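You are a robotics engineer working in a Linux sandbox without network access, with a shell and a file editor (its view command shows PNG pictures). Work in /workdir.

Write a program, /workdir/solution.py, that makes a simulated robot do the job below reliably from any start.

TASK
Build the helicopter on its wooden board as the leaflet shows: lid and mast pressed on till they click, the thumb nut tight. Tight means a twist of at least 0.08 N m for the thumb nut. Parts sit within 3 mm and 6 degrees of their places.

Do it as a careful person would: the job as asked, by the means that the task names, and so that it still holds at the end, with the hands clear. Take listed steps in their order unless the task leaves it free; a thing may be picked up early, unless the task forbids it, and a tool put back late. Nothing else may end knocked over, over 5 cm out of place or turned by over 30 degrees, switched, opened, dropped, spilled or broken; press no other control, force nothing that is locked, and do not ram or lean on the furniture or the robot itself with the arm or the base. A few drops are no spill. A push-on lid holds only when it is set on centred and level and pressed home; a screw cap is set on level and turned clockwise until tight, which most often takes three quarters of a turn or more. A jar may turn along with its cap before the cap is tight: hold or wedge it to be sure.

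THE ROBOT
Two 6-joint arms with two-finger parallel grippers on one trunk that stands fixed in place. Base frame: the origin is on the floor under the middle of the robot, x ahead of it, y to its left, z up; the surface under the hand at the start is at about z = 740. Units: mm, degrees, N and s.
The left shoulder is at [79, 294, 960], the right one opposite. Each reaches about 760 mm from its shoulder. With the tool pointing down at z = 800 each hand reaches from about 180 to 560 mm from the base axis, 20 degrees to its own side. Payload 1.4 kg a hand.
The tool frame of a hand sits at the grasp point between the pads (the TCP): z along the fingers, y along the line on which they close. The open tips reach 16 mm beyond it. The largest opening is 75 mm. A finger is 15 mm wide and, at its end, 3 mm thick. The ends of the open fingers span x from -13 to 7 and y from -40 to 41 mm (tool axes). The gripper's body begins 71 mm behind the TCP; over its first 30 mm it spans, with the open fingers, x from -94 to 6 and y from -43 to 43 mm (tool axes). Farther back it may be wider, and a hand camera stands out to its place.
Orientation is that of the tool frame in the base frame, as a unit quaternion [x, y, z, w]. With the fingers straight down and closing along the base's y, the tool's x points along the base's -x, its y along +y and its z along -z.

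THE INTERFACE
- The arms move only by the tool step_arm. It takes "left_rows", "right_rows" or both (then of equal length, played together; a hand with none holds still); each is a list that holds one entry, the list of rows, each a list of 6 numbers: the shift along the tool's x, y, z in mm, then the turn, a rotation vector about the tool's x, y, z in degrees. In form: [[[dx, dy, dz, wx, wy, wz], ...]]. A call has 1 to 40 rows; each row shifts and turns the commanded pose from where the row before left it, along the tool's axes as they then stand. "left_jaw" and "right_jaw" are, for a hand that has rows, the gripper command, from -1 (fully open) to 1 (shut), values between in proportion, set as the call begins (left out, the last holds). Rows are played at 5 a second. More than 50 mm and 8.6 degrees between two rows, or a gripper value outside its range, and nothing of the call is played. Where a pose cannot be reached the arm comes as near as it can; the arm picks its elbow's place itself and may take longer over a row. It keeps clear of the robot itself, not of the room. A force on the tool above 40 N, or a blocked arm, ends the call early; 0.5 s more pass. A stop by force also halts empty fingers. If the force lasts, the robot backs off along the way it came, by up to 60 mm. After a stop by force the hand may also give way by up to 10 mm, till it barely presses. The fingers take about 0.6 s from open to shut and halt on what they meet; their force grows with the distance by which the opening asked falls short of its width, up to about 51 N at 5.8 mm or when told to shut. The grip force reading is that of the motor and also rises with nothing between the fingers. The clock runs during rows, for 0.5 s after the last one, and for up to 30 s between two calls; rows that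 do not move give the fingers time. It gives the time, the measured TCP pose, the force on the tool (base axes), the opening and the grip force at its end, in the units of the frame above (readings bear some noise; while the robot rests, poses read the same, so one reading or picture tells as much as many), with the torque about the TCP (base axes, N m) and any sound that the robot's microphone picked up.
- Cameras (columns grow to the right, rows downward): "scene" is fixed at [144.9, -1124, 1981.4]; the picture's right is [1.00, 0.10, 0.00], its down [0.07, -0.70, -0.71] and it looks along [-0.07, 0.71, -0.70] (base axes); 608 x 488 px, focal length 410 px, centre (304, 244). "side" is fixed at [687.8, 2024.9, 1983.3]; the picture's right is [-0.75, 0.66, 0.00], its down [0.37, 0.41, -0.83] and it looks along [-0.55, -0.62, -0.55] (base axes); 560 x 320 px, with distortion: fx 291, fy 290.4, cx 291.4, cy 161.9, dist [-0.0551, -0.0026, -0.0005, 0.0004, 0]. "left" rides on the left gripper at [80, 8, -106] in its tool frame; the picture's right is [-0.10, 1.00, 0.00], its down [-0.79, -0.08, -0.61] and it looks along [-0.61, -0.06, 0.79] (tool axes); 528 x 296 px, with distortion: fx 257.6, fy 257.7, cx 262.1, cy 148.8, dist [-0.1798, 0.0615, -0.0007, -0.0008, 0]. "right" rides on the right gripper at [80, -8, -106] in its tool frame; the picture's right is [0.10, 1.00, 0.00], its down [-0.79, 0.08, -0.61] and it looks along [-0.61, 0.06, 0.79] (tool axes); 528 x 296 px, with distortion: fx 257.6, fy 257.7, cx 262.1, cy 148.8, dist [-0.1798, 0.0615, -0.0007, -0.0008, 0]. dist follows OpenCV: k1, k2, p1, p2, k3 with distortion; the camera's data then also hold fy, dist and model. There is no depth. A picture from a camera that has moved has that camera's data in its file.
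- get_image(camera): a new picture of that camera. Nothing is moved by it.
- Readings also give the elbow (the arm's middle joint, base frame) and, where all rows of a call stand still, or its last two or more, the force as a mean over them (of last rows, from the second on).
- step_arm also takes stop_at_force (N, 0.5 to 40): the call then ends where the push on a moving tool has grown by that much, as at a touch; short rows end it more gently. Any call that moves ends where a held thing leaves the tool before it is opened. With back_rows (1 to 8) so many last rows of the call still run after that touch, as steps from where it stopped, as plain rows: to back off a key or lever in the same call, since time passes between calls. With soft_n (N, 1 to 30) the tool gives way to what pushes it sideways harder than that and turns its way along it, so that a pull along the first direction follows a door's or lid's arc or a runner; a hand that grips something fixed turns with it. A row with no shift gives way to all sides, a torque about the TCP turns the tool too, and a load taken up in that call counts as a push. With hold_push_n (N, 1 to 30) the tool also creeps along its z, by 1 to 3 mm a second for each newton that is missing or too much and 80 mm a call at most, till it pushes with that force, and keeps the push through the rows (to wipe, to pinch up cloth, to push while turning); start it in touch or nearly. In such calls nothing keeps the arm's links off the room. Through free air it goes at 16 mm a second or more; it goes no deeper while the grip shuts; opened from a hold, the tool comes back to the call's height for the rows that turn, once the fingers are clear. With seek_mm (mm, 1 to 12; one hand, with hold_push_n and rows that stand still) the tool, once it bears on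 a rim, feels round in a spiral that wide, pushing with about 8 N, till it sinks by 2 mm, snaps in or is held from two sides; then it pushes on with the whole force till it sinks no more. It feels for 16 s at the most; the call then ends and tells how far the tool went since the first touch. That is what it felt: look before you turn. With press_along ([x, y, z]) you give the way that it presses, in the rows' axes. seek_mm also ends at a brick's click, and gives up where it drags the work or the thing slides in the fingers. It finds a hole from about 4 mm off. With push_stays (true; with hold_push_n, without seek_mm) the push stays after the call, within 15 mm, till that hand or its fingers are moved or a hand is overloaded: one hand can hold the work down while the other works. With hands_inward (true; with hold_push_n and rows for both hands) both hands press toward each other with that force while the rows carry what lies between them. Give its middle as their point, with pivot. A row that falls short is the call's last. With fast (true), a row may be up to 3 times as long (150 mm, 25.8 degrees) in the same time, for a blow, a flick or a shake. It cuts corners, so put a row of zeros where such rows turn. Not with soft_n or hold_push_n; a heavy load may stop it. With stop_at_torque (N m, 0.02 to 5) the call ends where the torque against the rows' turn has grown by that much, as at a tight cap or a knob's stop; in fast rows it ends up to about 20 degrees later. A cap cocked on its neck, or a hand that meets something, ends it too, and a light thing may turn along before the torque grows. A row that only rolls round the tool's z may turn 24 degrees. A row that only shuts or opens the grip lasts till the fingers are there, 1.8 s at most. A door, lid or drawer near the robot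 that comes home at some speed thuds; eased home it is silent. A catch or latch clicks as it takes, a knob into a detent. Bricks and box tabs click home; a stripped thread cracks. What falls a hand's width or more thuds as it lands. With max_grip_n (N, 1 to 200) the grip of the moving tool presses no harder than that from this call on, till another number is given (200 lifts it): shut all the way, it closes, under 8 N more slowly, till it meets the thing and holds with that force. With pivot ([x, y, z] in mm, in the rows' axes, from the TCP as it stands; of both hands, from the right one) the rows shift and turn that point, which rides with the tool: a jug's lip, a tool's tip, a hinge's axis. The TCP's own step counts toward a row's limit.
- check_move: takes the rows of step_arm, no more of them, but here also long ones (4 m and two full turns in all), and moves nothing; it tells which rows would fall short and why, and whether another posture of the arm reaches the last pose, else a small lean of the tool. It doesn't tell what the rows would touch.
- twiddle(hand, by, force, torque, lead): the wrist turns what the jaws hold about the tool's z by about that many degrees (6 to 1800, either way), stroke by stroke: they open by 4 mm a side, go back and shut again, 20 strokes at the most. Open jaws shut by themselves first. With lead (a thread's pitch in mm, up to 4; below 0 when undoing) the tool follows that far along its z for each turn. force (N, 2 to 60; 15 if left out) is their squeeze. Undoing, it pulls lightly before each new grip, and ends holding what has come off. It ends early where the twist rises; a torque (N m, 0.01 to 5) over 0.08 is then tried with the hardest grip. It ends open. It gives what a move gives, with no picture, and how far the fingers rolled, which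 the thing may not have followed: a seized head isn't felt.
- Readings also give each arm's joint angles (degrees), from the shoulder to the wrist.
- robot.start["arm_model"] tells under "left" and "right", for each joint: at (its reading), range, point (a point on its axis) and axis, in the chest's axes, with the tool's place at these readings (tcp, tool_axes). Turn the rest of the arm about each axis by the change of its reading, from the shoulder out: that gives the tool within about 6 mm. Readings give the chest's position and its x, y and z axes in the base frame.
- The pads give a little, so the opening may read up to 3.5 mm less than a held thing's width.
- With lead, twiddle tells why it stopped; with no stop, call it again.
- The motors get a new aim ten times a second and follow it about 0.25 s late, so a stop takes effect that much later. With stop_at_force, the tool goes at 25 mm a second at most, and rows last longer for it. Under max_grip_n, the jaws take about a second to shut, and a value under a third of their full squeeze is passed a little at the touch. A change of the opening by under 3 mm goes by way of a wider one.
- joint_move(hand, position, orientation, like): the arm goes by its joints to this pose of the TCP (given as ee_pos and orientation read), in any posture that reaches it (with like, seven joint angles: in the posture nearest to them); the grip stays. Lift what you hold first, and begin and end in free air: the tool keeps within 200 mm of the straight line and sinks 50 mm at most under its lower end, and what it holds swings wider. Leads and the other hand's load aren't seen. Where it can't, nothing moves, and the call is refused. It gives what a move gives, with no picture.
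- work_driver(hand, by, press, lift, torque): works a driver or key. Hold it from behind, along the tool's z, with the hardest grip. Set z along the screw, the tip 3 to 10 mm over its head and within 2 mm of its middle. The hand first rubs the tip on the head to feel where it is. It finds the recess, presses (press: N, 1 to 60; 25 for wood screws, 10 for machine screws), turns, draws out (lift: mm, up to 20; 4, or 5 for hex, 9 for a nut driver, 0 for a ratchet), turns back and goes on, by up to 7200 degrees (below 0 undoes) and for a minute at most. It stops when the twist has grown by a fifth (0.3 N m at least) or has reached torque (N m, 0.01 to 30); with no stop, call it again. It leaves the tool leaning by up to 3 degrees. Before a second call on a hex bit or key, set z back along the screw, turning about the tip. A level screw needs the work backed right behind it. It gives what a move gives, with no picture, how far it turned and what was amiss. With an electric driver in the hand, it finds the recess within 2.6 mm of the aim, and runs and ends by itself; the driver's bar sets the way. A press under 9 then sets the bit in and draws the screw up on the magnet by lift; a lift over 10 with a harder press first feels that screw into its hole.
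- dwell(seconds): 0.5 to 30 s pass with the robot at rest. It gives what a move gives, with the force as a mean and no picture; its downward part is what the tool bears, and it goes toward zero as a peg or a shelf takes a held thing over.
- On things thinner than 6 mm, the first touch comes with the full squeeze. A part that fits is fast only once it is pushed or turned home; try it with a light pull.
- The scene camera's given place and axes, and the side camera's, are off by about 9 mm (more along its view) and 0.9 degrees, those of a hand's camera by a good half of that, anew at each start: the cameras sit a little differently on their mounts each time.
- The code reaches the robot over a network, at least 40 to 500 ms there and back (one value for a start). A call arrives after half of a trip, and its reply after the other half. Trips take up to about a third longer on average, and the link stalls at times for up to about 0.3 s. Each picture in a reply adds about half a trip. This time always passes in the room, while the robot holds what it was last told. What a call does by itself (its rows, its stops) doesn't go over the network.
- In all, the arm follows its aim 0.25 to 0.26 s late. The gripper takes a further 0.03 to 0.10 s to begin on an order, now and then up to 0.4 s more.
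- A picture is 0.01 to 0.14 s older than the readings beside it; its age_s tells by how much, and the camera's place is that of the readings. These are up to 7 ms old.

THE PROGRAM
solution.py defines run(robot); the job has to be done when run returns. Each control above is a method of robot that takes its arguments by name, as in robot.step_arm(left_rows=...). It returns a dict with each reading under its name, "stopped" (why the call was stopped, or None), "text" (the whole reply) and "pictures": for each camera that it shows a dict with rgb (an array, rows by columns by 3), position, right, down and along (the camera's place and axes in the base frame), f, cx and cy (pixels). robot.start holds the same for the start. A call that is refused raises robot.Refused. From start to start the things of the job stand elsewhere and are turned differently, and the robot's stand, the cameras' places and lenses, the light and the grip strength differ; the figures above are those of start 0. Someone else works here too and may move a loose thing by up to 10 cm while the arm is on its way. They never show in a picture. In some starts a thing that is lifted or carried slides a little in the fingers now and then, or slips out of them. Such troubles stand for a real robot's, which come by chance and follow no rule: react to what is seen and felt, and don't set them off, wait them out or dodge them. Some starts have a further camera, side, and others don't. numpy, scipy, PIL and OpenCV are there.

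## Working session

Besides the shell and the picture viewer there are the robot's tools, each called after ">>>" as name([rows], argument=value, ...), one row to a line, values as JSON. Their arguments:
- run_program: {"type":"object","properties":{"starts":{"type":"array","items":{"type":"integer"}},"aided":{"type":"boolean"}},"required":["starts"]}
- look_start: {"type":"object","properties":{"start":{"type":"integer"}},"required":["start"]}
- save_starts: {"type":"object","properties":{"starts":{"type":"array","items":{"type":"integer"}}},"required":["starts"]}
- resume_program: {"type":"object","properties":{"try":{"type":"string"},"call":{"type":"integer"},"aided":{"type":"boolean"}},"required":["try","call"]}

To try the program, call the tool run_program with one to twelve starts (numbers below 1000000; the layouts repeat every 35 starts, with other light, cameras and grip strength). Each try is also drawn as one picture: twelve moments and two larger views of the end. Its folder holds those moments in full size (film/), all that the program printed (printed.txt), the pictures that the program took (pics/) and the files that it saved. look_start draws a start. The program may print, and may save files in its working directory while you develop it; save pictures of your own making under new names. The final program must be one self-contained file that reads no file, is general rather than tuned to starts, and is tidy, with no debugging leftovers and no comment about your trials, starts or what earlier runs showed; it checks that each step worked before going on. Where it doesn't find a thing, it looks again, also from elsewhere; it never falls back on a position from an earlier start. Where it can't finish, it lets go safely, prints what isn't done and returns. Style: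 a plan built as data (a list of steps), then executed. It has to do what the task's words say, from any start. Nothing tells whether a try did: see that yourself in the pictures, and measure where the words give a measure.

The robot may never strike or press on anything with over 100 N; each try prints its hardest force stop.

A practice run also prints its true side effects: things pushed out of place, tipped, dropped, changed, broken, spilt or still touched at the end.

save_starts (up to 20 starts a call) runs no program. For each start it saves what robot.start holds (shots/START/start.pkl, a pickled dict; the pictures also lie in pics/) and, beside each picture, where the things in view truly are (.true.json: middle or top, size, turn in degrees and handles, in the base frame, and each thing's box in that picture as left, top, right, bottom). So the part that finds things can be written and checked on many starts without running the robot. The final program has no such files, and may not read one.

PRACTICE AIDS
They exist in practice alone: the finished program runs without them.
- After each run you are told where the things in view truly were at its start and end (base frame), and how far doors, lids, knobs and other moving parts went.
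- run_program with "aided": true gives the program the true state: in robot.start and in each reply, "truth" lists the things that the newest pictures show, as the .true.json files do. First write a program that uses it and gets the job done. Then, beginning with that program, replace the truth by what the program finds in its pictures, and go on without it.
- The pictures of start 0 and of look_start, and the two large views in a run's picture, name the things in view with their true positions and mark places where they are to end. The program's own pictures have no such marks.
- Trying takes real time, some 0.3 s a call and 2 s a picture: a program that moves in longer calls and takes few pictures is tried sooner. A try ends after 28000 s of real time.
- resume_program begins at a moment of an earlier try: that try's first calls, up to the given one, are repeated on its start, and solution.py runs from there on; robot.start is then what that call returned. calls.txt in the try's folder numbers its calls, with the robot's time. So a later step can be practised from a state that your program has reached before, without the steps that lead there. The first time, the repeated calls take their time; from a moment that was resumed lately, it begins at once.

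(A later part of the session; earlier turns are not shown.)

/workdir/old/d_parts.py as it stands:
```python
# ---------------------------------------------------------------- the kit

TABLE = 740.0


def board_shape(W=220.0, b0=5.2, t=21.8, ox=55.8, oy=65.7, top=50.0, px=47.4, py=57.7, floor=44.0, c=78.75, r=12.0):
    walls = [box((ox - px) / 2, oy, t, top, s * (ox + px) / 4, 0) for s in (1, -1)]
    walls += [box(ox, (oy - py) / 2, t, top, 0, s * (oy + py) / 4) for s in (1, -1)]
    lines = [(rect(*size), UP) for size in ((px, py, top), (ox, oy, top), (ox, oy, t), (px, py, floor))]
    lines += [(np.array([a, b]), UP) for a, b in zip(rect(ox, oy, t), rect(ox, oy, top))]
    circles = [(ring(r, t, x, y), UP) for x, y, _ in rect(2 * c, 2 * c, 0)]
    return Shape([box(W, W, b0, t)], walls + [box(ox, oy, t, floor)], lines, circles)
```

```bash
cd /workdir; cat src/d_parts.py src/e_kin.py
```

```text
# ---------------------------------------------------------------- the gripper

# Slices of a finger: tool z, x of its far edge, y of its inner and of its outer face. Its near face is at x = 5.5.
FINGER = [(16.4, -5.2, 0.0, 2.5), (2.5, -20.8, 0.5, 5.1), (-9.8, -30.8, 1.05, 7.4), (-27.5, -45.0, 1.7, 14.9),
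          (-39.5, -55.0, 2.1, 20.0), (-51.5, -80.0, 2.4, 24.7), (-58.0, -86.0, 3.1, 24.7)]
PAD = np.array([0.0, 0.0, 10.0])
WIDEST = 75.0
PICK_SLACK, RELEASE_SLACK = 14.0, 7.0  # how much wider than a thing the jaws open
HOUSING = Shape([], [box(110, 96, -90, -64, -44), drum(36, -170, -90, -44, n=10), box(50, 50, -135, -85, -80),
                     box(38, 54, -126, -88, 84), rod(9, (-14, 0, -140), (80, 0, -115), n=6)], skin=9.0)


@functools.lru_cache(None)
def jaws(opening):
    solids, lines = [box(92, opening + 50, -72, -58, -40.5)], []
    for side in (1, -1):
        slices = [np.array([(x, side * (y + opening / 2), z) for x, y in ((5.5, inner), (5.5, outer), (far, outer), (far, inner))])
                  for z, far, inner, outer in FINGER]
        solids += [np.vstack(slices[:3]), np.vstack(slices[2:5]), np.vstack(slices[4:])]
        for a, b in zip(slices[:5], slices[1:]):
            lines += [(np.array([a[1], b[1]]), X), (np.array([a[3], b[3]]), -side * Y)]
        lines += [(slices[0][:2], X), (slices[0][[0, 3]], -side * Y)]
    return Shape([], solids, lines[:], spacing=0.8, skin=4.0)


def gripper(T, opening):
    return [(jaws(round(opening)), T), (HOUSING, T)]


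# ---------------------------------------------------------------- the kit

BOARD_TOP, CRADLE_FLOOR = 22.0, 44.0
PEG_RADIUS = 22.7


def board_shape():
    t, top, outer, pocket = BOARD_TOP - 0.2, 50.0, (55.8, 65.7), (47.4, 57.7)
    lines = [(rect(*size, z), UP) for size, z in ((pocket, top), (outer, top), (outer, t), (pocket, CRADLE_FLOOR))]
    lines += [(np.array(line), UP) for line in zip(rect(*outer, t), rect(*outer, top))]
    circles = [(ring(12, t, x, y), UP) for x, y, _ in rect(157.5, 157.5, 0)]
    return Shape([box(220, 220, 5.2, t)], walls(outer, pocket, t, top) + [box(*outer, t, CRADLE_FLOOR)], lines, circles, skin=6.0)


def walls(outer, inner, z0, z1):
    (a, b), (c, d) = outer, inner
    return ([box((a - c) / 2, b, z0, z1, s * (a + c) / 4) for s in (1, -1)]
            + [box(a, (b - d) / 2, z0, z1, 0, s * (b + d) / 4) for s in (1, -1)])


def fuselage_shape(shoulder=38.0, top=43.5, a=50.0, b=40.0, c=44.8, d=34.5, t=2.4, divider=43.0):
    lines = [(rect(a, b, top), UP), (rect(c, d, top), UP), (rect(a, b, shoulder), UP)]
    lines += [(np.array([(x, -d / 2, divider), (x, d / 2, divider)]), UP) for x in (t / 2, -t / 2)]
    return Shape([box(56, 46, 0, shoulder)], walls((a, b), (c, d), shoulder, top) + [box(t, d, shoulder, divider)], lines)


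def lid_shape(top=22.0, side=6.5, radius=PEG_RADIUS, peg=33.8, middle_side=7.5, middle=32.5):
    pegs = [apply(flat(0, 0, 0, 45 + 90 * k), box(side, side, top, peg, radius)) for k in range(4)]
    return Shape([box(56, 46, 0, top), box(middle_side, middle_side, top, middle)] + pegs)


def leg_shape(side=14.5, hole=7.6, neck_w=8.3, neck_x=13.3, z0=86.7, z1=96.3, r=2.8, knee_x=25.0, knee_z=91.5,
              ankle_x=88.5, ankle_z=5.0, foot_x=88.5, foot_r=7.8, foot_z=3.5):
    knee = (knee_x, 0, knee_z)
    return Shape([box(side, side, 82, 98), box(neck_x - side / 2, neck_w, z0, z1, (neck_x + side / 2) / 2),
                  drum(foot_r, 0, foot_z, foot_x, n=16), rod(r, (neck_x, 0, knee_z), knee), rod(r, knee, (ankle_x, 0, ankle_z))],
                 [], [(rect(hole, hole, 98), UP), (rect(hole, hole, 82), -UP)])


def holder_shape(width=24.0, x=0.0, length=160.0, base=13.0, base_x=-4.0):
    return Shape([box(width, length, base, 82, x), box(70, 160, 0, base, base_x)],
                 [box(6.5, 6.5, 82, 94, 0, y) for y in HOLDER_PEGS], skin=5.0)


def mast_shape(side=21.0, z0=16.0, z1=19.0, boss=14.0, z2=30.0, r=3.95, top=123.6):
    return Shape([box(side, side, 0, z0), drum(29, z0, z1, n=32), drum(boss, z1, z2), drum(r, z2, top, n=12)])


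def ring_shape(r, height, hole):
    return Shape([drum(r, 0, height)], [], [(ring(hole, height), UP), (ring(hole, 0), -UP)])


def panel_shape(t=3.2, r=12.0, hole=4.35, cells=83.2):
    return Shape([box(90, 90, 0, t), drum(r, t, 16)], [], [(ring(hole, 16), UP), (rect(cells, cells, t), UP)])


def rotor_shape(pitch, r=12.2, hole=4.1, z=8.0, w0=3.0, x1=23.0, w1=4.5, x2=41.0, w2=16.5, x3=75.0, w3=14.5, w4=5.5):
    chords = [np.array([(x, w, z + pitch * w), (x, -w, z - pitch * w)]) for x, w in ((r, w0), (x1, w1), (x2, w2), (x3, w3), (150, w4))]
    blades, lines = [], [(ring(hole, 16), UP), (ring(hole, 0), -UP)]
    for half in (chords, [c * (-1, -1, 1) for c in chords]):
        for a, b in zip(half, half[1:]):
            blades.append(np.vstack([a, b, a - 0.2 * UP, b - 0.2 * UP]))
            lines += [(np.array(line), side * UP) for line in zip(a, b) for side in (1, -1)]
        lines += [(chord, side * UP) for chord in half[3:] for side in (1, -1)]
    return Shape([drum(r, 0, 16)], blades, lines)


def sites(point, width, headings, cost=0.0, axis=UP):
    """Places for the pads: their middle, the line on which they close, the width there and a cost."""
    across = unit(np.cross(Y, axis))
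    return [(np.array(point, float), turn(h * unit(axis)) @ across, width, cost) for h in headings]


class Kind:
    """A sort of part: its shape, colour, the turn after which it looks the same (0: round), and its grasps."""

    def __init__(self, shape, colour, period, grips=(), stands=True, socket=0.0):
        self.shape, self.colour, self.period, self.stands, self.socket = shape, colour, period, stands, socket
        poses, self.width, self.cost = [], [], []
        for point, closing, width, cost in grips:
            first = unit(np.cross(closing, np.cross(closing, UP + 1e-3 * X)))
            for side, angle in itertools.product((1, -1), np.arange(0, 360, 6)):
                z = turn(angle * closing) @ first
                R = np.c_[np.cross(side * closing, z), side * closing, z]
                poses.append(pose(point - R @ PAD, R))
                self.width.append(width)
                self.cost.append(cost)
        self.grasps, self.width, self.cost = np.reshape(poses, (-1, 4, 4)), np.array(self.width), np.array(self.cost)

    @functools.lru_cache(None)
    def grasp_room(self, g):
        """No cost if nothing but the pads touches the part in a grasp, else an endless one."""
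        body, grasp, width = [(self.shape, np.eye(4))], self.grasps[g], self.width[g]
        clear = (clearance(gripper(grasp, width + 4), body, 2) > 1
                 and all(clearance(gripper(backed(grasp, d), width + PICK_SLACK), body, 4) > 3 for d in (0, 12, 28)))
        return 0.0 if clear else np.inf

    def twins(self, T):
        """The poses in which the part looks as it does at T."""
        return [T @ flat(0, 0, 0, yaw) for yaw in range(0, 360, self.period or 15)]


def rod_sites():
    knee, down = np.array([25.0, 0, 91.5]), unit((63.5, 0, -86.5))
    around = range(0, 180, 15)
    return sum((sites(knee + s * down, 5.6, around, 1.5 + s / 20, down) for s in (12, 30, 55, 80)), [])


AROUND = range(0, 180, 12)
HOLDER_PEGS = (-57.75, -19.25, 19.25, 57.75)
ROTOR_SITES = sites((0, 0, 10.5), 24, range(54, 127, 12)) + sites((0, 0, 19), 24, range(-48, 49, 12), 2.0)
KINDS = {
    "board": Kind(board_shape(), "wood", 180),
    "holder": Kind(holder_shape(), "wood", 360),
    "fuselage": Kind(fuselage_shape(), "grey", 180, sites((0, 0, 22), 46, [90]) + sites((0, 0, 22), 56, [0], 0.4)),
    "cell": Kind(Shape([box(19, 32, 0, 50)]), "green", 180, sites((0, 0, 41), 32, [90]) + sites((0, 0, 41), 19, [0])),
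    "lid": Kind(lid_shape(), "white", 180, sites((0, 0, 12), 46, [90]) + sites((0, 0, 12), 56, [0], 0.4)),
    "leg": Kind(leg_shape(), "black", 360, sites((0, 0, 92.5), 14.5, [90]) + rod_sites(), stands=False, socket=82.0),
    "mast": Kind(mast_shape(), "black", 90, sites((0, 0, 78), 8, AROUND)),
    "red rotor": Kind(rotor_shape(0.2), "red", 180, ROTOR_SITES),
    "blue rotor": Kind(rotor_shape(-0.2), "blue", 180, ROTOR_SITES),
    "spacer": Kind(ring_shape(10, 16, 4.4), "yellow", 0, sites((0, 0, 10.5), 20, AROUND)),
    "panel": Kind(panel_shape(), "orange", 90, sites((0, 0, 15), 24, AROUND)),
    "nut": Kind(ring_shape(13.7, 14, 4.3), "grey", 0, sites((0, 0, 10.5), 28, AROUND)),
}


# ---------------------------------------------------------------- kinematics

JOINTS = [0, 1, 3, 4, 5, 6]
SQUARE = np.array([0.0, 0.0, 90.0, 90.0, 90.0, 0.0])
STIFFNESS = np.array([400.0, 360.0, 500.0, 17.0, 17.0, 17.0])  # N m per radian
TRUNK = Shape([], [box(266, 900, 792, 858, 32), drum(45, 850, 1500, n=8), *(drum(58, 850, 1000, 60, y, n=10) for y in (300, -300))], skin=12.0)


class Chain:
    """An arm's joints as the readings tell them."""

    def __init__(self, start, hand):
        model = start["arm_model"][hand]
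        chest = pose(start["chest position"], np.array(start["chest axes"]).T)
        self.zero = np.array(model["at"])[JOINTS]
        self.low, self.high = np.array(model["range"])[JOINTS].T
        self.low[2] = 14.0  # the arm is straight here
        self.point = apply(chest, np.array(model["point"])[JOINTS])
        self.axis = unit(np.array(model["axis"])[JOINTS] @ chest[:3, :3].T)
        self.tool = chest @ pose(model["tcp"], Rotation.from_matrix(np.array(model["tool_axes"]).T).as_matrix())
        self.tool, (self.point, self.axis) = self.forward(SQUARE), self.joints(SQUARE)
        self.zero = SQUARE
        self.wrist = np.r_[self.point[5, :2], self.point[4, 2]]
        self.wrist_in_tool = apply(inv(self.tool), self.wrist)
        shoulder, elbow, pitch, yaw = self.point[1:5]
        self.links = [Shape([], [np.vstack([ball(*b) for b in balls])], skin=25.0) for balls in (
            ((42, shoulder), (42, elbow)),
            ((42, elbow), (38, elbow + (60, 0, 45)), (52, pitch)),
            ((52, pitch), (47, yaw + 10 * X), (42, self.wrist - 8 * UP)))]

    def moves(self, q):
        """How each link has moved from where it is at the zero angles."""
        out = [np.eye(4)]
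        for point, axis, angle in zip(self.point, self.axis, q - self.zero):
            R = turn(axis * angle)
            out.append(out[-1] @ pose(point - R @ point, R))
        return np.array(out[1:])

    def forward(self, q):
        return self.moves(q)[-1] @ self.tool

    def joints(self, q):
        M = self.moves(q)
        return np.einsum("nij,nj->ni", M[:, :3, :3], self.point) + M[:, :3, 3], np.einsum("nij,nj->ni", M[:, :3, :3], self.axis)

    def jacobian(self, q):
        """The tool's step, in its own axes, for a degree of each joint."""
        T, (points, axes) = self.forward(q), self.joints(q)
        return np.c_[np.radians(np.cross(axes, T[:3, 3] - points)) @ T[:3, :3], axes @ T[:3, :3]].T

    def torques(self, q, point, force):
        """What a force at a point does to each joint, in N m."""
        points, axes = self.joints(q)
        return (np.cross(point - points, force) * axes).sum(1) / 1000

    def weight(self, q):
        """The torque of the arm's own weight on each joint."""
        P, A = self.joints(q)
        places = np.array([P[0], (P[1] + P[2]) / 2, (P[2] + P[3]) / 2, P[4], P[5], apply(self.forward(q), (-43, 0, -90))])
        masses = np.triu(np.ones((6, 6))) * (0, 1.2, 1.0, 0.4, 0.4, 0.7)
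        return (np.cross(masses @ places - masses.sum(1)[:, None] * P, -9.81 * UP) * A).sum(1) / 1000

    def inverse(self, T):
        """Joint angles, elbow up, for a tool pose or a stack of them; not a number where the arm is too short."""
        P, A = self.point, self.axis
        x, y, z = np.moveaxis(T[..., :3, :3] @ self.wrist_in_tool + T[..., :3, 3] - P[0], -1, 0)
        swing = np.arctan2(y, x)
        R = T[..., :3, :3] @ self.tool[:3, :3].T
        cos, sin = np.cos(swing)[..., None], np.sin(swing)[..., None]
        out, across = cos * R[..., 0, :] + sin * R[..., 1, :], cos * R[..., 1, :] - sin * R[..., 0, :]
        side, roll = np.arcsin(np.clip(-across[..., 2], -1, 1)), np.arctan2(across[..., 0], across[..., 1])
        pitch = np.arctan2(out[..., 2], R[..., 2, 2])
        upper, fore, hand = (v[2] + 1j * v[0] for v in (P[2] - P[1], P[3] - P[2], self.wrist - P[3]))
        span = z + P[0, 2] - P[1, 2] + 1j * (np.hypot(x, y) + P[0, 0] - P[1, 0]) - hand * np.exp(1j * pitch)
        a, b, c = abs(upper), abs(fore), np.abs(span)
        with np.errstate(invalid="ignore"):
            shoulder = np.angle(span / upper) - np.arccos((a * a + c * c - b * b) / (2 * a * c))
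            elbow = np.arccos((c * c - a * a - b * b) / (2 * a * b)) - np.angle(fore / upper)
        turns = [swing * A[0, 2], shoulder, elbow, pitch - shoulder - elbow, side * A[4, 0], roll * A[5, 2]]
        return SQUARE + wrap(np.degrees(np.stack(turns, -1)))

    def margin(self, q):
        """Degrees left to the nearest end of a joint's travel, or to where the arm's posture would flip."""
        low, high = np.maximum(self.low, (-100, -50, 0, -180, 15, -180)), np.minimum(self.high, (100, 180, 180, 180, 165, 180))
        return np.nan_to_num(np.minimum(q - low, high - q).min(-1), nan=-90)
```

```bash
cd /workdir; cat src/f_world.py src/g_arm.py
```

```text
# ---------------------------------------------------------------- estimation

STATES = 200


class Room:
    """The root of all frames. It keeps the covariance of their errors, as a Kalman filter does."""
    T = np.eye(4)

    def __init__(self):
        self.room, self.frames, self.P = self, [], np.zeros((STATES, STATES))

    def slope(self):
        return np.zeros((6, STATES))

    def enrol(self, frame, count):
        first = sum(len(f.slots) for f in self.frames)
        self.frames.append(frame)
        return np.arange(first, first + count)

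    def mix(self, slots, rows, noise=0.0):
        """Makes the errors in the slots a linear mix of all errors, and adds fresh noise to them."""
        self.P[slots] = rows @ self.P
        self.P[:, slots] = self.P @ rows.T
        self.P[np.ix_(slots, slots)] += noise


class Frame:
    """An estimated pose that rides on another."""

    def __init__(self, parent, local, sigma):
        self.room = parent.room
        self.slots = self.room.enrol(self, len(sigma))
        self.put(parent, local, sigma)

    @property
    def T(self):
        return self.parent.T @ self.local

    def put(self, parent, local, sigma):
        self.parent, self.local = parent, local
        self.room.mix(self.slots, np.zeros((len(sigma), STATES)), np.diag(np.square(sigma)))

    def own_slope(self):
        return np.eye(6)

    def slope(self):
        """The frame's step, in its own axes, for each of the errors."""
        H = carry(self.local) @ self.parent.slope()
        H[:, self.slots] += self.own_slope()
        return H

    def correct(self, step):
        self.local = self.local @ step_of(step)

    def seen_from(self, other):
        T = inv(other.T) @ self.T
        return T, self.slope() - carry(T) @ other.slope()

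    def doubt(self, other):
        H = self.seen_from(other)[1]
        return H @ self.room.P @ H.T

    def ride(self, parent):
        """Stays where it is, and from now on moves with the new parent."""
        self.local, H = self.seen_from(parent)
        self.parent = parent
        self.room.mix(self.slots, H)

    def rename(self, twin):
        """Takes for its frame another one in which it looks the same."""
        self.room.mix(self.slots, carry(twin) @ np.eye(STATES)[self.slots])
        self.local = self.local @ twin

    def loosen(self, sigma, about=np.eye(4)):
        """Allows that it has moved a little, in the axes of a pose within its own frame."""
        C = carry(inv(about)) * sigma
        self.room.P[np.ix_(self.slots, self.slots)] += C @ C.T

    def observe(self, other, T, info, pull=0.0):
        """Takes in what is known, in information form, of its step from the pose T within the other frame."""
        P, done = self.room.P, np.zeros(STATES)
        for _ in range(2):
            now, H = self.seen_from(other)
            gain = P @ H.T @ np.linalg.inv(np.eye(6) + info @ H @ P @ H.T)
            step = gain @ (pull + info @ (H @ done - gap(T, now))) - done
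            for frame in self.room.frames:
                frame.correct(step[frame.slots])
            done += step
        P = P - gain @ info @ H @ P
        self.room.P = (P + P.T) / 2

    def pin(self, other, T, sigma, about=np.eye(4)):
        """Takes in that it lies at T within the other frame, so closely in the axes of a pose within its own."""
        C = carry(about) / np.array(sigma)[:, None]
        self.observe(other, T, C.T @ C)


class Tool(Frame):
    """Where a tool truly is. The readings miss the joints' zeros, their sag, and play that changes as the arm moves."""
    ZEROS, SAG = (1, 1, 1, 3, 3, 3), (0.3, 0.3, 2, 2)
    PLAY = np.array([0.15, 0.08, 0.08, 0.15, 0.2, 0.2, 0.4, 0.4, 0.4, 0.1, 0.1, 0.1])

    def __init__(self, room, chain, q):
        self.chain, self.q, self.errors = chain, q, np.zeros(22)
        self.foot = pose(chain.point[0])
        base = Frame(room, self.foot, (8, 8, 6, 0.6, 0.6, 0.1))
        super().__init__(base, self.model(q), np.r_[self.ZEROS, self.SAG, self.PLAY])

    def bend(self, q):
        """By how much the joints differ from their readings."""
        return self.errors[:6] + np.r_[0, self.errors[6:10], 0] * self.chain.weight(q) + self.errors[10:16]

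    def model(self, q):
        return inv(self.foot) @ self.chain.forward(q + self.bend(q)) @ step_of(self.errors[16:])

    def own_slope(self):
        J = self.chain.jacobian(self.q + self.bend(self.q))
        return np.c_[J, (J * self.chain.weight(self.q))[:, 1:5], J, np.eye(6)]

    def correct(self, step):
        self.errors += step
        self.local = self.model(self.q)

    def read(self, q, jolt=0.0):
        change = np.abs(q - self.q)
        keep = np.full(12, np.exp(-change.max() / 15 - jolt))
        keep[0] *= np.exp(-change[0] / 0.7)
        slots = self.slots[10:]
        self.room.mix(slots, keep[:, None] * np.eye(STATES)[slots], np.diag((1 - keep ** 2) * self.PLAY ** 2))
        self.errors[10:] *= keep
        self.q, self.local = q, self.model(q)

    def at(self, q):
        return self.parent.T @ self.model(q)

    def roughly_for(self, T):
        """About the joint readings that put the tool at a pose, or at each of a stack of poses."""
        return self.chain.inverse(self.foot @ inv(self.parent.T) @ T @ inv(step_of(self.errors[16:]))) - self.errors[:6]

    def readings_for(self, T):
        true = self.roughly_for(T) + self.errors[:6]
        return true if np.isnan(true).any() else true - self.bend(true - self.bend(true))


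class Thing(Frame):
    def __init__(self, room, name):
        super().__init__(room, np.eye(4), np.zeros(6))
        self.name, self.kind, self.shape = name, KINDS[name], KINDS[name].shape
        self.known = self.built = False
        self.relays = 0
        self.lift = 25.0 if self.kind.stands else 35.0  # how far it is lifted straight up

    def lies_at(self, T, mm, degrees):
        """It stands upright on the table, about there."""
        self.put(self.room, T, (mm, mm, 0.15, 0.1, 0.1, degrees if self.kind.period else 0))
        self.known = True


# ---------------------------------------------------------------- arms


class Trouble(Exception):
    """Something did not go as planned."""


def reading(reply, hand):
    return pose(reply[hand + "_ee_pos"], Rotation.from_quat(reply[hand + "_orientation"]).as_matrix())


def camera_pose(picture):
    return pose(picture["position"], Rotation.from_matrix(np.c_[picture["right"], picture["down"], picture["along"]]).as_matrix())


class Arm:
    """An arm with its gripper and camera. It aims at true poses, by way of the joint readings that they take."""

    def __init__(self, robot, room, hand):
        start = robot.start
        self.robot, self.hand, self.chain = robot, hand, Chain(start, hand)
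        self.command, self.lead = reading(start, hand), np.zeros(6)  # the lead is what the command needs over the reading
        self.tool = Tool(room, self.chain, self.chain.inverse(self.command))
        self.mount = inv(self.command) @ camera_pose(start["pictures"][hand])
        self.camera = Frame(self.tool, self.mount, (3.5, 3.5, 6, 0.5, 0.5, 0.5))
        self.view = View(start["pictures"][hand], self.camera.T)
        self.opening, self.load, self.width, self.heard = start[hand + "_gripper_width"], None, 0.0, ""
        self.outward = np.sign(self.chain.point[0, 1])
        self.home = pose((270, 440 * self.outward, 1010), turn((0, 0, 35 * self.outward)) @ DOWN)

    @property
    def q(self):
        return self.tool.q

    def read(self, T):
        q = self.chain.inverse(T)
        if not np.isnan(q).any():
            self.tool.read(q)

    def picture(self):
        picture = self.robot.get_image(camera=self.hand)["pictures"][self.hand]
        self.read(camera_pose(picture) @ inv(self.mount))
        self.view = View(picture, self.camera.T)
        return self.view

    def play(self, path, opening=None, rest=1, learn=0.6, **options):
        """Commands joint readings, one for each row. In free air it learns from where the arm comes to rest."""
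        if not (self.chain.margin(np.reshape(path, (-1, 6))) > -3).all():
            raise Trouble(f"the {self.hand} arm cannot reach")
        if opening is not None:
            options[self.hand + "_jaw"] = float(np.clip(1 - 2 * opening / WIDEST, -1, 1))
        rows = []
        for q in path:
            start, self.command = self.command, self.chain.forward(q) @ step_of(self.lead)
            count = int((np.linalg.norm(gap(start, self.command).reshape(2, 3), axis=1) / (49, 8.4)).max()) + 1
            poses = [blend(start, self.command, k / count) for k in range(count + 1)]
            rows += [gap(A, B).tolist() for A, B in zip(poses, poses[1:])]
        rows += [[0.0] * 6] * rest
        for first in range(0, len(rows), 40):
            reply = self.robot.step_arm(**{self.hand + "_rows": [rows[first:first + 40]]}, **options)
            now = reading(reply, self.hand)
            self.read(now)
            self.opening, self.force = reply[self.hand + "_gripper_width"], np.array(reply[self.hand + "_ft_force"])
            self.heard += " ".join(line for line in reply["text"].splitlines() if "sound" in line)
            why = reply["stopped"] or next((value for key, value in reply.items() if "out of reach" in key), None)
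            if why:
                self.command, self.lead = now, np.zeros(6)
                raise Trouble(f"the {self.hand} arm was stopped: {why}")
        self.lead += learn * (gap(now, self.command) - self.lead)

    def steer(self, stops, pace=1.0, **options):
        """Goes by way of joint readings, easing into and out of each."""
        path = []
        for here, there in zip([self.q, *stops], stops):
            if not self.chain.margin(there) > -3:
                raise Trouble(f"the {self.hand} arm cannot reach")
            line = [self.chain.forward(here + s * (there - here)) for s in np.linspace(0, 1, 7)]
            steps = np.array([gap(A, B) for A, B in zip(line, line[1:])]).reshape(6, 2, 3)
            count = int(np.ceil(max((6 * np.linalg.norm(steps, axis=2) / (42, 7.5)).max(), np.abs(there - here).max() / 8) / pace))
            speeds = np.r_[0.3, 0.7, np.ones(count - 2), 0.7, 0.3] if count > 1 else np.ones(1)
            path += [here + s * (there - here) for s in np.cumsum(speeds) / speeds.sum()]
        self.lead *= 0.3
        self.play(path, **options)

    def glide(self, T, stride=8.0, **options):
        """Moves the tool in a straight line, by so many millimetres for each row."""
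        start, miss = self.tool.T, gap(self.tool.T, T)
        count = int(max(norm(miss[:3]), 3 * norm(miss[3:])) / stride) + 1
        self.play([self.tool.readings_for(blend(start, T, (k + 1) / count)) for k in range(count)], **options)

    def settle(self, T, within=1.2):
        """Glides to a pose, and nudges the tool if its pads come to rest too far off."""
        for _ in range(3):
            if norm(apply(self.tool.T, PAD) - apply(T, PAD)) > within or norm(gap(self.tool.T, T)[3:]) > 1.5:
                self.glide(T)

    def bearing(self, point, force):
        """How far the joints must be commanded past where they stand, to push at a point with a force."""
        return np.degrees(self.chain.torques(self.q, point, force) / STIFFNESS)

    def jaws(self, opening, force=200):
        self.play([], opening, rest=4, learn=0, max_grip_n=force)

    def links(self, q):
        shift = self.tool.parent.T @ inv(self.tool.foot)
        return list(zip(self.chain.links, shift @ self.chain.moves(q + self.tool.errors[:6])[1:4]))

    def bodies(self):
        """All that moves with the arm, as it stands."""
        return gripper(self.tool.T, self.opening) + self.links(self.q) + ([(self.load.shape, self.load.T)] if self.load else [])

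    def strain(self, T):
        """A cost for each of a stack of tool poses, which grows toward the ends of the joints' travel."""
        margin = self.chain.margin(self.tool.roughly_for(T))
        return np.where(margin > 5, (np.maximum(24 - margin, 0) / 12) ** 2, np.inf)

    def room_at(self, T, opening, obstacles, load=(), reach=20.0):
        """How much room the arm has, up to the reach, with its tool at a pose. The load is in the tool's frame."""
        q = self.tool.roughly_for(T)
        if not self.chain.margin(q) > -2:
            return -1.0
        hand, links = gripper(T, opening) + [(shape, T @ local) for shape, local in load], self.links(q)
        reach = min(reach, *(apply(P, shape.corners)[:, 2].min() - TABLE for shape, P in hand + links[2:]))
        trunk = [(TRUNK, self.tool.parent.T @ inv(self.tool.foot))]
        for bodies, others in ((hand + links, obstacles), (hand + links[2:], trunk), (hand, links[:1])):
            reach = clearance(bodies, others, reach) if reach > 0 else -1.0
        return reach
```

```bash
cd /workdir; cat src/h_bench.py src/i_route.py
```

```text
# ---------------------------------------------------------------- looking and travelling

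INVENTORY = ["board", "holder", "fuselage", "lid", "mast", "red rotor", "blue rotor", "panel", "nut"] + 2 * ["cell", "spacer"] + 4 * ["leg"]
LEAFLET = Shape([], [np.vstack([rect(120, 460, 0, 60, -80), rect(10, 460, 300, 115, -80)])], skin=25.0)
MATCHED, SURPRISING = 0.3, 40.0
REACHING = np.array([1, 1, 1, 0.6, 0.5, 0.4])  # how far each joint swings the hand, compared with the first


class Bench:
    """Both arms and all things."""

    def __init__(self, robot):
        self.room = Room()
        self.arms = [Arm(robot, self.room, hand) for hand in ("left", "right")]
        self.things = [Thing(self.room, name) for name in INVENTORY]
        self.board, self.holder = self.things[:2]

    def other(self, arm):
        return self.arms[1 - self.arms.index(arm)]

    def holding(self, thing):
        return next((arm for arm in self.arms if arm.load is thing), None)

    def resting(self, *but):
        return [t for t in self.things if t.known and t not in but and not self.holding(t)]

    def note_spread(self):
        """Notes how far the things spread in x and y, since the table reaches at least that far."""
        feet = np.vstack([apply(t.T, t.shape.corners[t.shape.corners[:, 2] < 6]) for t in self.resting()])
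        self.spread = np.array([feet.min(0), feet.max(0)])[:, :2]

    def fixtures(self, *but):
        """What stands on the table, and the leaflet, which leans back behind the board and behind all parts."""
        bodies = [(t.shape, t.T) for t in self.resting(*but)]
        if self.board.known:
            x, y, _ = self.board.T[:3, 3]
            fronts = [apply(t.T, t.shape.corners)[:, 0].max() + 25 for t in self.resting() if -330 < t.T[1, 3] - y < 170]
            bodies.append((LEAFLET, flat(max(x + 195, *fronts), y, TABLE)))
        return bodies

    def screens(self, arm, thing, T, opening):
        """All that may hide a thing from the camera of an arm whose tool is at T."""
        arms = [(*body, 1.5) for body in gripper(T, opening)[:1] + self.other(arm).bodies()[:5]]
        return arms + [(t.shape, t.T, 0.3) for t in self.things if t.known and t is not thing]

    def fit(self, arm, thing):
        """Fits a thing in the arm's last picture and takes it in if it matches. None tells that too little of it shows."""
        view, expected = arm.view, thing.T
        view.T = arm.camera.T
        fit = Fit(view, thing.shape, expected, thing.doubt(arm.camera), self.screens(arm, thing, arm.tool.T, arm.opening))
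        if fit.seen < 18:
            return None
        if fit.match < MATCHED or fit.surprise > SURPRISING:
            return False
        keep = np.r_[np.ones(5), thing.kind.period > 0]
        thing.observe(arm.camera, inv(view.T) @ expected, fit.info * np.outer(keep, keep), fit.pull * keep)
        return True

    def study(self, arm, *wanted):
        """Fits the things in the arm's last picture, the best known first. Tells for each wanted one whether it is there."""
        near = [t for t in self.things if t.known and (t in wanted or norm(t.T[:3, 3] - arm.view.T[:3, 3]) < 400 + t.shape.radius)]
        found = {t: self.fit(arm, t) for t in sorted(near, key=lambda t: np.trace(t.doubt(self.room)) / t.shape.radius ** 2)}
        return [found.get(t) for t in wanted]

    def look(self, arm, *wanted):
        arm.picture()
        return self.study(arm, *wanted)

    def learn_mount(self, arm):
        """Finds the open fingers in the arm's last picture, which tells how its camera sits."""
        for _ in range(2):
            arm.view.T = arm.camera.T
            expected = arm.tool.T
            fit = Fit(arm.view, jaws(round(arm.opening)), expected, arm.tool.doubt(arm.camera))
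            if fit.match > MATCHED:
                arm.tool.observe(arm.camera, inv(arm.view.T) @ expected, fit.info, fit.pull)
                return

    def path(self, arm, T, opening, spare=18.0):
        """Joint readings by way of which the arm gets to a tool pose with room to spare, or None."""
        obstacles = self.fixtures() + self.other(arm).bodies()
        load = [(arm.load.shape, arm.load.local)] if arm.load else []
        ends, rng = np.array([arm.q, arm.tool.readings_for(T)]), np.random.default_rng(0)
        if not arm.chain.margin(ends[1]) > 0:
            return None
        rooms = np.array([arm.room_at(arm.tool.at(q), opening, obstacles, load) for q in ends])
        if rooms[1] < 0.5:
            return None

        def free(q):
            needed = min(spare, *(rooms - 1 + np.abs(q - ends).max(1) * spare / 26))
            return needed < 0 or arm.room_at(arm.tool.at(q), opening, obstacles, load, needed) >= needed

        def clear(A, B):
            shares = np.linspace(0, 1, int(np.abs((B - A) * REACHING).max() * 6 / spare) + 3)[1:-1]
            return all(free(A + s * (B - A)) for s in rng.permutation(shares))

        stops = [arm.tool.readings_for(arm.home)] + [np.r_[q[0], -15, 85, 75, 90, q[5]] for q in ends]
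        for q in ends:
            tool = arm.tool.at(q)
            inward = unit((arm.chain.point[0] - tool[:3, 3]) * (1, 1, 0))
            stops += [arm.tool.roughly_for(shifted(tool, up * UP + pull * inward)) for up in (35, 90, 170) for pull in (-50, 0, 50, 120)]
            stops += [arm.tool.roughly_for(backed(tool, d)) for d in (50, 120)]
        shares = np.clip(rng.uniform(-0.5, 1.5, (60, 6)), 0, 1)
        stops += list(ends[0] + shares * (ends[1] - ends[0]) + rng.normal((0, -10, -10, 0, 0, 0), 12, (60, 6)))
        stops = np.vstack([ends, *(q for q in stops if arm.chain.margin(q) > 4)])
        lengths, good = np.linalg.norm((stops[:, None] - stops) * REACHING, axis=2) + 8, {(0, 0), (1, 1)}
        for _ in range(400):
            before, route = dijkstra(lengths, indices=0, return_predecessors=True)[1], [1]
            while route[0] > 0:
                route.insert(0, before[route[0]])
            if route[0] < 0:
                break
            for a, b in [*zip(route, route), *zip(route, route[1:])]:
                if (a, b) in good or (free(stops[a]) if a == b else clear(stops[a], stops[b])):
                    good.add((a, b))
                else:
                    lengths[slice(None) if a == b else a, b] = np.inf
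                    break
            else:
                return list(stops[route[1:]])
        return None

    def travel(self, arm, T, opening=None):
        """Takes the tool to a pose through free air; the other arm makes way if it has to."""
        widest = max(arm.opening, opening or 0)
        path = self.path(arm, T, widest)
        if path is None and not self.other(arm).load and T is not arm.home:
            self.park(self.other(arm))
            path = self.path(arm, T, widest)
        path = path or self.path(arm, T, widest, 8.0)
        if path is None:
            raise Trouble(f"the {arm.hand} arm finds no free way")
        arm.steer(path, 0.7 if arm.load else 1.0, rest=2, opening=opening)

    def park(self, arm):
        if norm(gap(arm.tool.T, arm.home)) > 30:
            self.travel(arm, arm.home)

    def watch(self, arm, point, subjects, across, keep_off):
        """Takes an empty hand to where its camera shows the subjects well, looking at a point from across a direction."""
        view, cameras, costs = copy.copy(arm.view), [], []
        for distance, heading, rise, roll in itertools.product((185, 225, 275, 340), range(0, 360, 15), (12, 22, 34, 48, 62), (-35, 0, 35)):
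            sight = turn((0, 0, heading)) @ turn((0, rise, 0)) @ X
            level = unit(np.cross(UP, sight))
            R = np.c_[level, np.cross(sight, level), sight] @ turn((0, 0, roll)) @ turn((-12, 0, 0))
            cameras.append(pose(point - distance * sight, R))
            costs.append(distance / 90 + 3 * (unit(sight[:2]) @ unit(across[:2])) ** 2 + abs(rise - 28) / 30 + abs(roll) / 150)
        tools = np.array(cameras) @ inv(arm.camera.local)
        costs = costs + 0.5 * arm.strain(tools)
        obstacles, best = self.fixtures() + self.other(arm).bodies() + keep_off, []
        for k in np.argsort(costs):
            if costs[k] > min(best, default=(20,))[0]:
                break
            if arm.room_at(tools[k], WIDEST, obstacles, reach=30) >= 25:
                view.T = cameras[k]
                shown = [len(Edges(view, t.shape, t.T, self.screens(arm, t, tools[k], WIDEST), 150).P) for t in subjects]
                best.append((costs[k] + sum(60 / (n + 5) for n in shown), k))
        for _, k in sorted(best)[:4]:
            path = self.path(arm, tools[k], WIDEST)
            if path:
                arm.steer(path, rest=2, opening=WIDEST)
                return True
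        return False


# ---------------------------------------------------------------- choosing grasps

APPROACH, HOVER = 45.0, 22.0  # how far from a grasp, and from a first touch, travel ends
TIGHT = 1.6

Hold = collections.namedtuple("Hold", "cost arm grasp width spin drop", defaults=(0, 0))


def crowding(room):
    return np.inf if room < TIGHT else (max(7 - room, 0) / 4) ** 2


def cheapest(bounds, extra, tries=400):
    """The index with the least bound plus extra cost, and that sum; the extra is worked out only where it can matter."""
    best = np.inf, None
    for flat_index in np.argsort(bounds, axis=None)[:tries]:
        index = np.unravel_index(flat_index, bounds.shape)
        if bounds[index] >= best[0] - 0.25:
            break
        best = min(best, (bounds[index] + extra(*index), index), key=lambda pair: pair[0])
    return best


class Options:
    """What each grasp of one arm on a thing costs, at the places where the thing is or may be."""

    def __init__(self, bench, arm, thing, step, goal, afresh=False):
        self.arm, self.thing, self.step, self.kind = arm, thing, step, thing.kind
        self.fixtures, self.goals = bench.fixtures(thing), np.array(thing.kind.twins(goal))
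        self.giver = None if afresh else bench.holding(thing)
        if self.giver is arm:
            self.grasps, self.width, self.cost = inv(thing.local)[None], np.array([arm.width]), np.zeros(1)
            self.taking = np.zeros(1)
        else:
            self.grasps, self.width, self.cost = self.kind.grasps, self.kind.width, self.kind.cost
            self.taking = self.strain(thing.T, 0 if self.giver else thing.lift)
        self.fitting = np.array([self.strain(T, step.depth + HOVER) + self.lean(T) for T in self.goals])
        for name in ("take_room", "fit_room", "takers", "fitters"):
            setattr(self, name, functools.lru_cache(None)(getattr(self, name)))

    def lean(self, T):
        return (1 + (T @ self.grasps)[:, 2, 2]) * 3

    def strain(self, T, lift, which=slice(None)):
        """The strain of the grasps with the thing at a pose or a stack of them, on the way in, and lifted."""
        tools = T[..., None, :, :] @ self.grasps[which]
        cost = self.arm.strain(tools)
        good = np.isfinite(cost)
        others = [tools[good] @ pose(-APPROACH * UP), pose(lift * UP) @ tools[good]]
        cost[good] = np.max([cost[good], *(0.5 * self.arm.strain(other) for other in others)], axis=0)
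        return cost

    def own_room(self, g):
        return 0.0 if self.giver is self.arm else self.kind.grasp_room(g)

    def way_room(self, T, g, slack, obstacles):
        room = 7.0
        for d in (0, 15, APPROACH):
            if room >= TIGHT:
                room = self.arm.room_at(backed(T @ self.grasps[g], d), self.width[g] + slack, obstacles, reach=room)
        return room

    def take_room(self, g):
        if self.giver is self.arm or self.own_room(g):
            return self.own_room(g)
        obstacles = self.fixtures + (self.giver.bodies()[:5] if self.giver else [])
        return crowding(self.way_room(self.thing.T, g, PICK_SLACK, obstacles) - (2 if self.giver else 0))

    def fit_room(self, twin, g):
        """The cost of putting the thing in its place, and from how high above it the jaws let it slide down."""
        best, T = (np.inf, 0), self.goals[twin]
        entering = raised(T, self.step.depth) @ self.grasps[g]
        if not self.own_room(g) and self.arm.room_at(entering, self.width[g], self.fixtures, reach=2) >= TIGHT:
            for drop in (0, 3, 6, 9, 12, 16, 20, 25, 30):
                if drop <= self.step.drop and drop / 12 < best[0]:
                    best = min(best, (drop / 12 + crowding(self.way_room(raised(T, drop), g, RELEASE_SLACK, self.fixtures)), drop))
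        return best

    def hold(self, cost, g, twin=0):
        return Hold(cost, self.arm, self.grasps[g], self.width[g], twin * (self.kind.period or 15), self.fit_room(twin, g)[1])

    def direct(self):
        """The best grasp that serves both for taking the thing and for fitting it."""
        cost, index = cheapest(self.fitting + self.taking + self.cost,
                               lambda twin, g: self.take_room(g) + (self.fit_room(twin, g)[0] if np.isfinite(self.take_room(g)) else 0), 3000)
        return self.hold(cost, index[1], index[0]) if index else None

    def shortlist(self, bounds, extra, count=24):
        """Some of the best grasps that differ well from each other, with their costs."""
        chosen, wanted = {}, np.isfinite(bounds)
        for g in np.argsort(bounds):
            if wanted[g] and len(chosen) < count and np.isfinite(extra(g)):
                chosen[g] = bounds[g] + extra(g)
                wanted &= np.abs((self.grasps - self.grasps[g])[:, :3] * (1, 1, 1, 0.02)).max((1, 2)) > 0.19
        return np.array(list(chosen), int), np.array(list(chosen.values()))

    def takers(self):
        return self.shortlist(self.taking + self.cost, self.take_room)

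    def fitters(self):
        return self.shortlist(self.fitting.min(0) + self.cost, lambda g: self.fit_room(self.fitting[:, g].argmin(), g)[0])


def table_places(bench, thing):
    """Free places on the table, within the spread of the things as they stood at first."""
    corner, cell = np.array([-100.0, -1000.0]), 4.0
    free = np.ones((500, 350), np.uint8)
    for shape, T in bench.fixtures(thing):
        cv2.fillConvexPoly(free, cv2.convexHull(((apply(T, shape.corners)[:, :2] - corner) / cell).astype(np.int32)), 0)
    room = cell * cv2.distanceTransform(free, cv2.DIST_L2, 5)
    (x0, y0), (x1, y1) = np.clip(bench.spread + [[22], [-22]], (215, -560), (560, 560))
    places = np.array([flat(x, y, TABLE, yaw) for x in np.arange(x0, x1, 30) for y in np.arange(y0, y1, 35)
                       for yaw in range(0, thing.kind.period or 1, 15)])
    outline = np.c_[thing.shape.skin[::8], np.ones(len(thing.shape.skin[::8]))]
    u, v = ((places[:, :2] @ outline.T - corner[:, None]) / cell).astype(int).transpose(1, 0, 2)
    return places[room[v, u].min(1) > 28]


def air_places():
    turns = Rotation.random(250, random_state=0).as_matrix()
    return np.array([pose((x, y, z), R) @ pose((-45, 0, -60)) for x, y, z in ((270, 0, 930), (330, 0, 1000), (250, 0, 1040)) for R in turns])


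def relay(bench, first, second, places, final=True):
    """The best grasp of a first arm, and a place to bring the thing to, from where a second takes it on."""
    (a, a_cost), (b, b_cost) = first.takers(), second.fitters() if final else second.shortlist(second.cost, second.own_room)
    if not (len(a) and len(b) and len(places)):
        return None
    thing, in_air = first.thing, not first.thing.kind.stands
    lift = 0 if in_air else 25

    @functools.lru_cache(None)
    def room(options, place, g):
        return crowding(options.way_room(places[place], g, PICK_SLACK, options.fixtures))

    @functools.lru_cache(None)
    def apart(i, j):
        return min(clearance(gripper(backed(first.grasps[a[i]], d), first.width[a[i]] + PICK_SLACK),
                             gripper(backed(second.grasps[b[j]], e), second.width[b[j]] + PICK_SLACK))
                   for d, e in ((0, 0), (0, 25), (25, 0)))

    def extra(place, i, j):
        cost = room(first, place, a[i]) + room(second, place, b[j])
        if in_air and np.isfinite(cost):
            tool = places[place] @ first.grasps[a[i]]
            giver = gripper(tool, first.width[a[i]]) + first.arm.links(first.arm.tool.roughly_for(tool))
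            cost += crowding(second.way_room(places[place], b[j], PICK_SLACK, giver) - 5)
        return cost

    bounds = (first.strain(places, lift, a) + a_cost)[:, :, None] + (second.strain(places, lift, b) + b_cost)[:, None]
    if in_air:
        bounds += [[crowding(apart(i, j) - 13) for j in range(len(b))] for i in range(len(a))]
    cost, index = cheapest(bounds, extra, 3000)
    return (Hold(cost + 4, first.arm, first.grasps[a[index[1]]], first.width[a[index[1]]]), places[index[0]]) if index else None


def next_move(bench, thing, step, goal):
    """The grasp with which the thing goes on, and the place it is to be taken over from, unless it goes straight to its goal."""
    options = [Options(bench, arm, thing, step, goal) for arm in bench.arms]
    giver = bench.holding(thing)
    direct = [o.direct() for o in options if giver in (None, o.arm) or not thing.kind.stands]
    moves = [(hold._replace(cost=hold.cost - 4 * (hold.arm is giver)), None) for hold in direct if hold]
    if min((hold.cost for hold, _ in moves), default=np.inf) > 8 + 20 * thing.relays:
        places = table_places(bench, thing) if thing.kind.stands else air_places()
        for final in (True, False):
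            for first, second in itertools.product(options, options):
                if (final or not moves) and (giver in (None, first.arm) if thing.kind.stands else first is not second):
                    if second.arm is giver:
                        second = Options(bench, giver, thing, step, goal, afresh=True)
                    moves += filter(None, [relay(bench, first, second, places, final)])
    if not moves:
        raise Trouble(f"no grasp of the {thing.name} is within reach")
    return min(moves, key=lambda move: move[0].cost)
```

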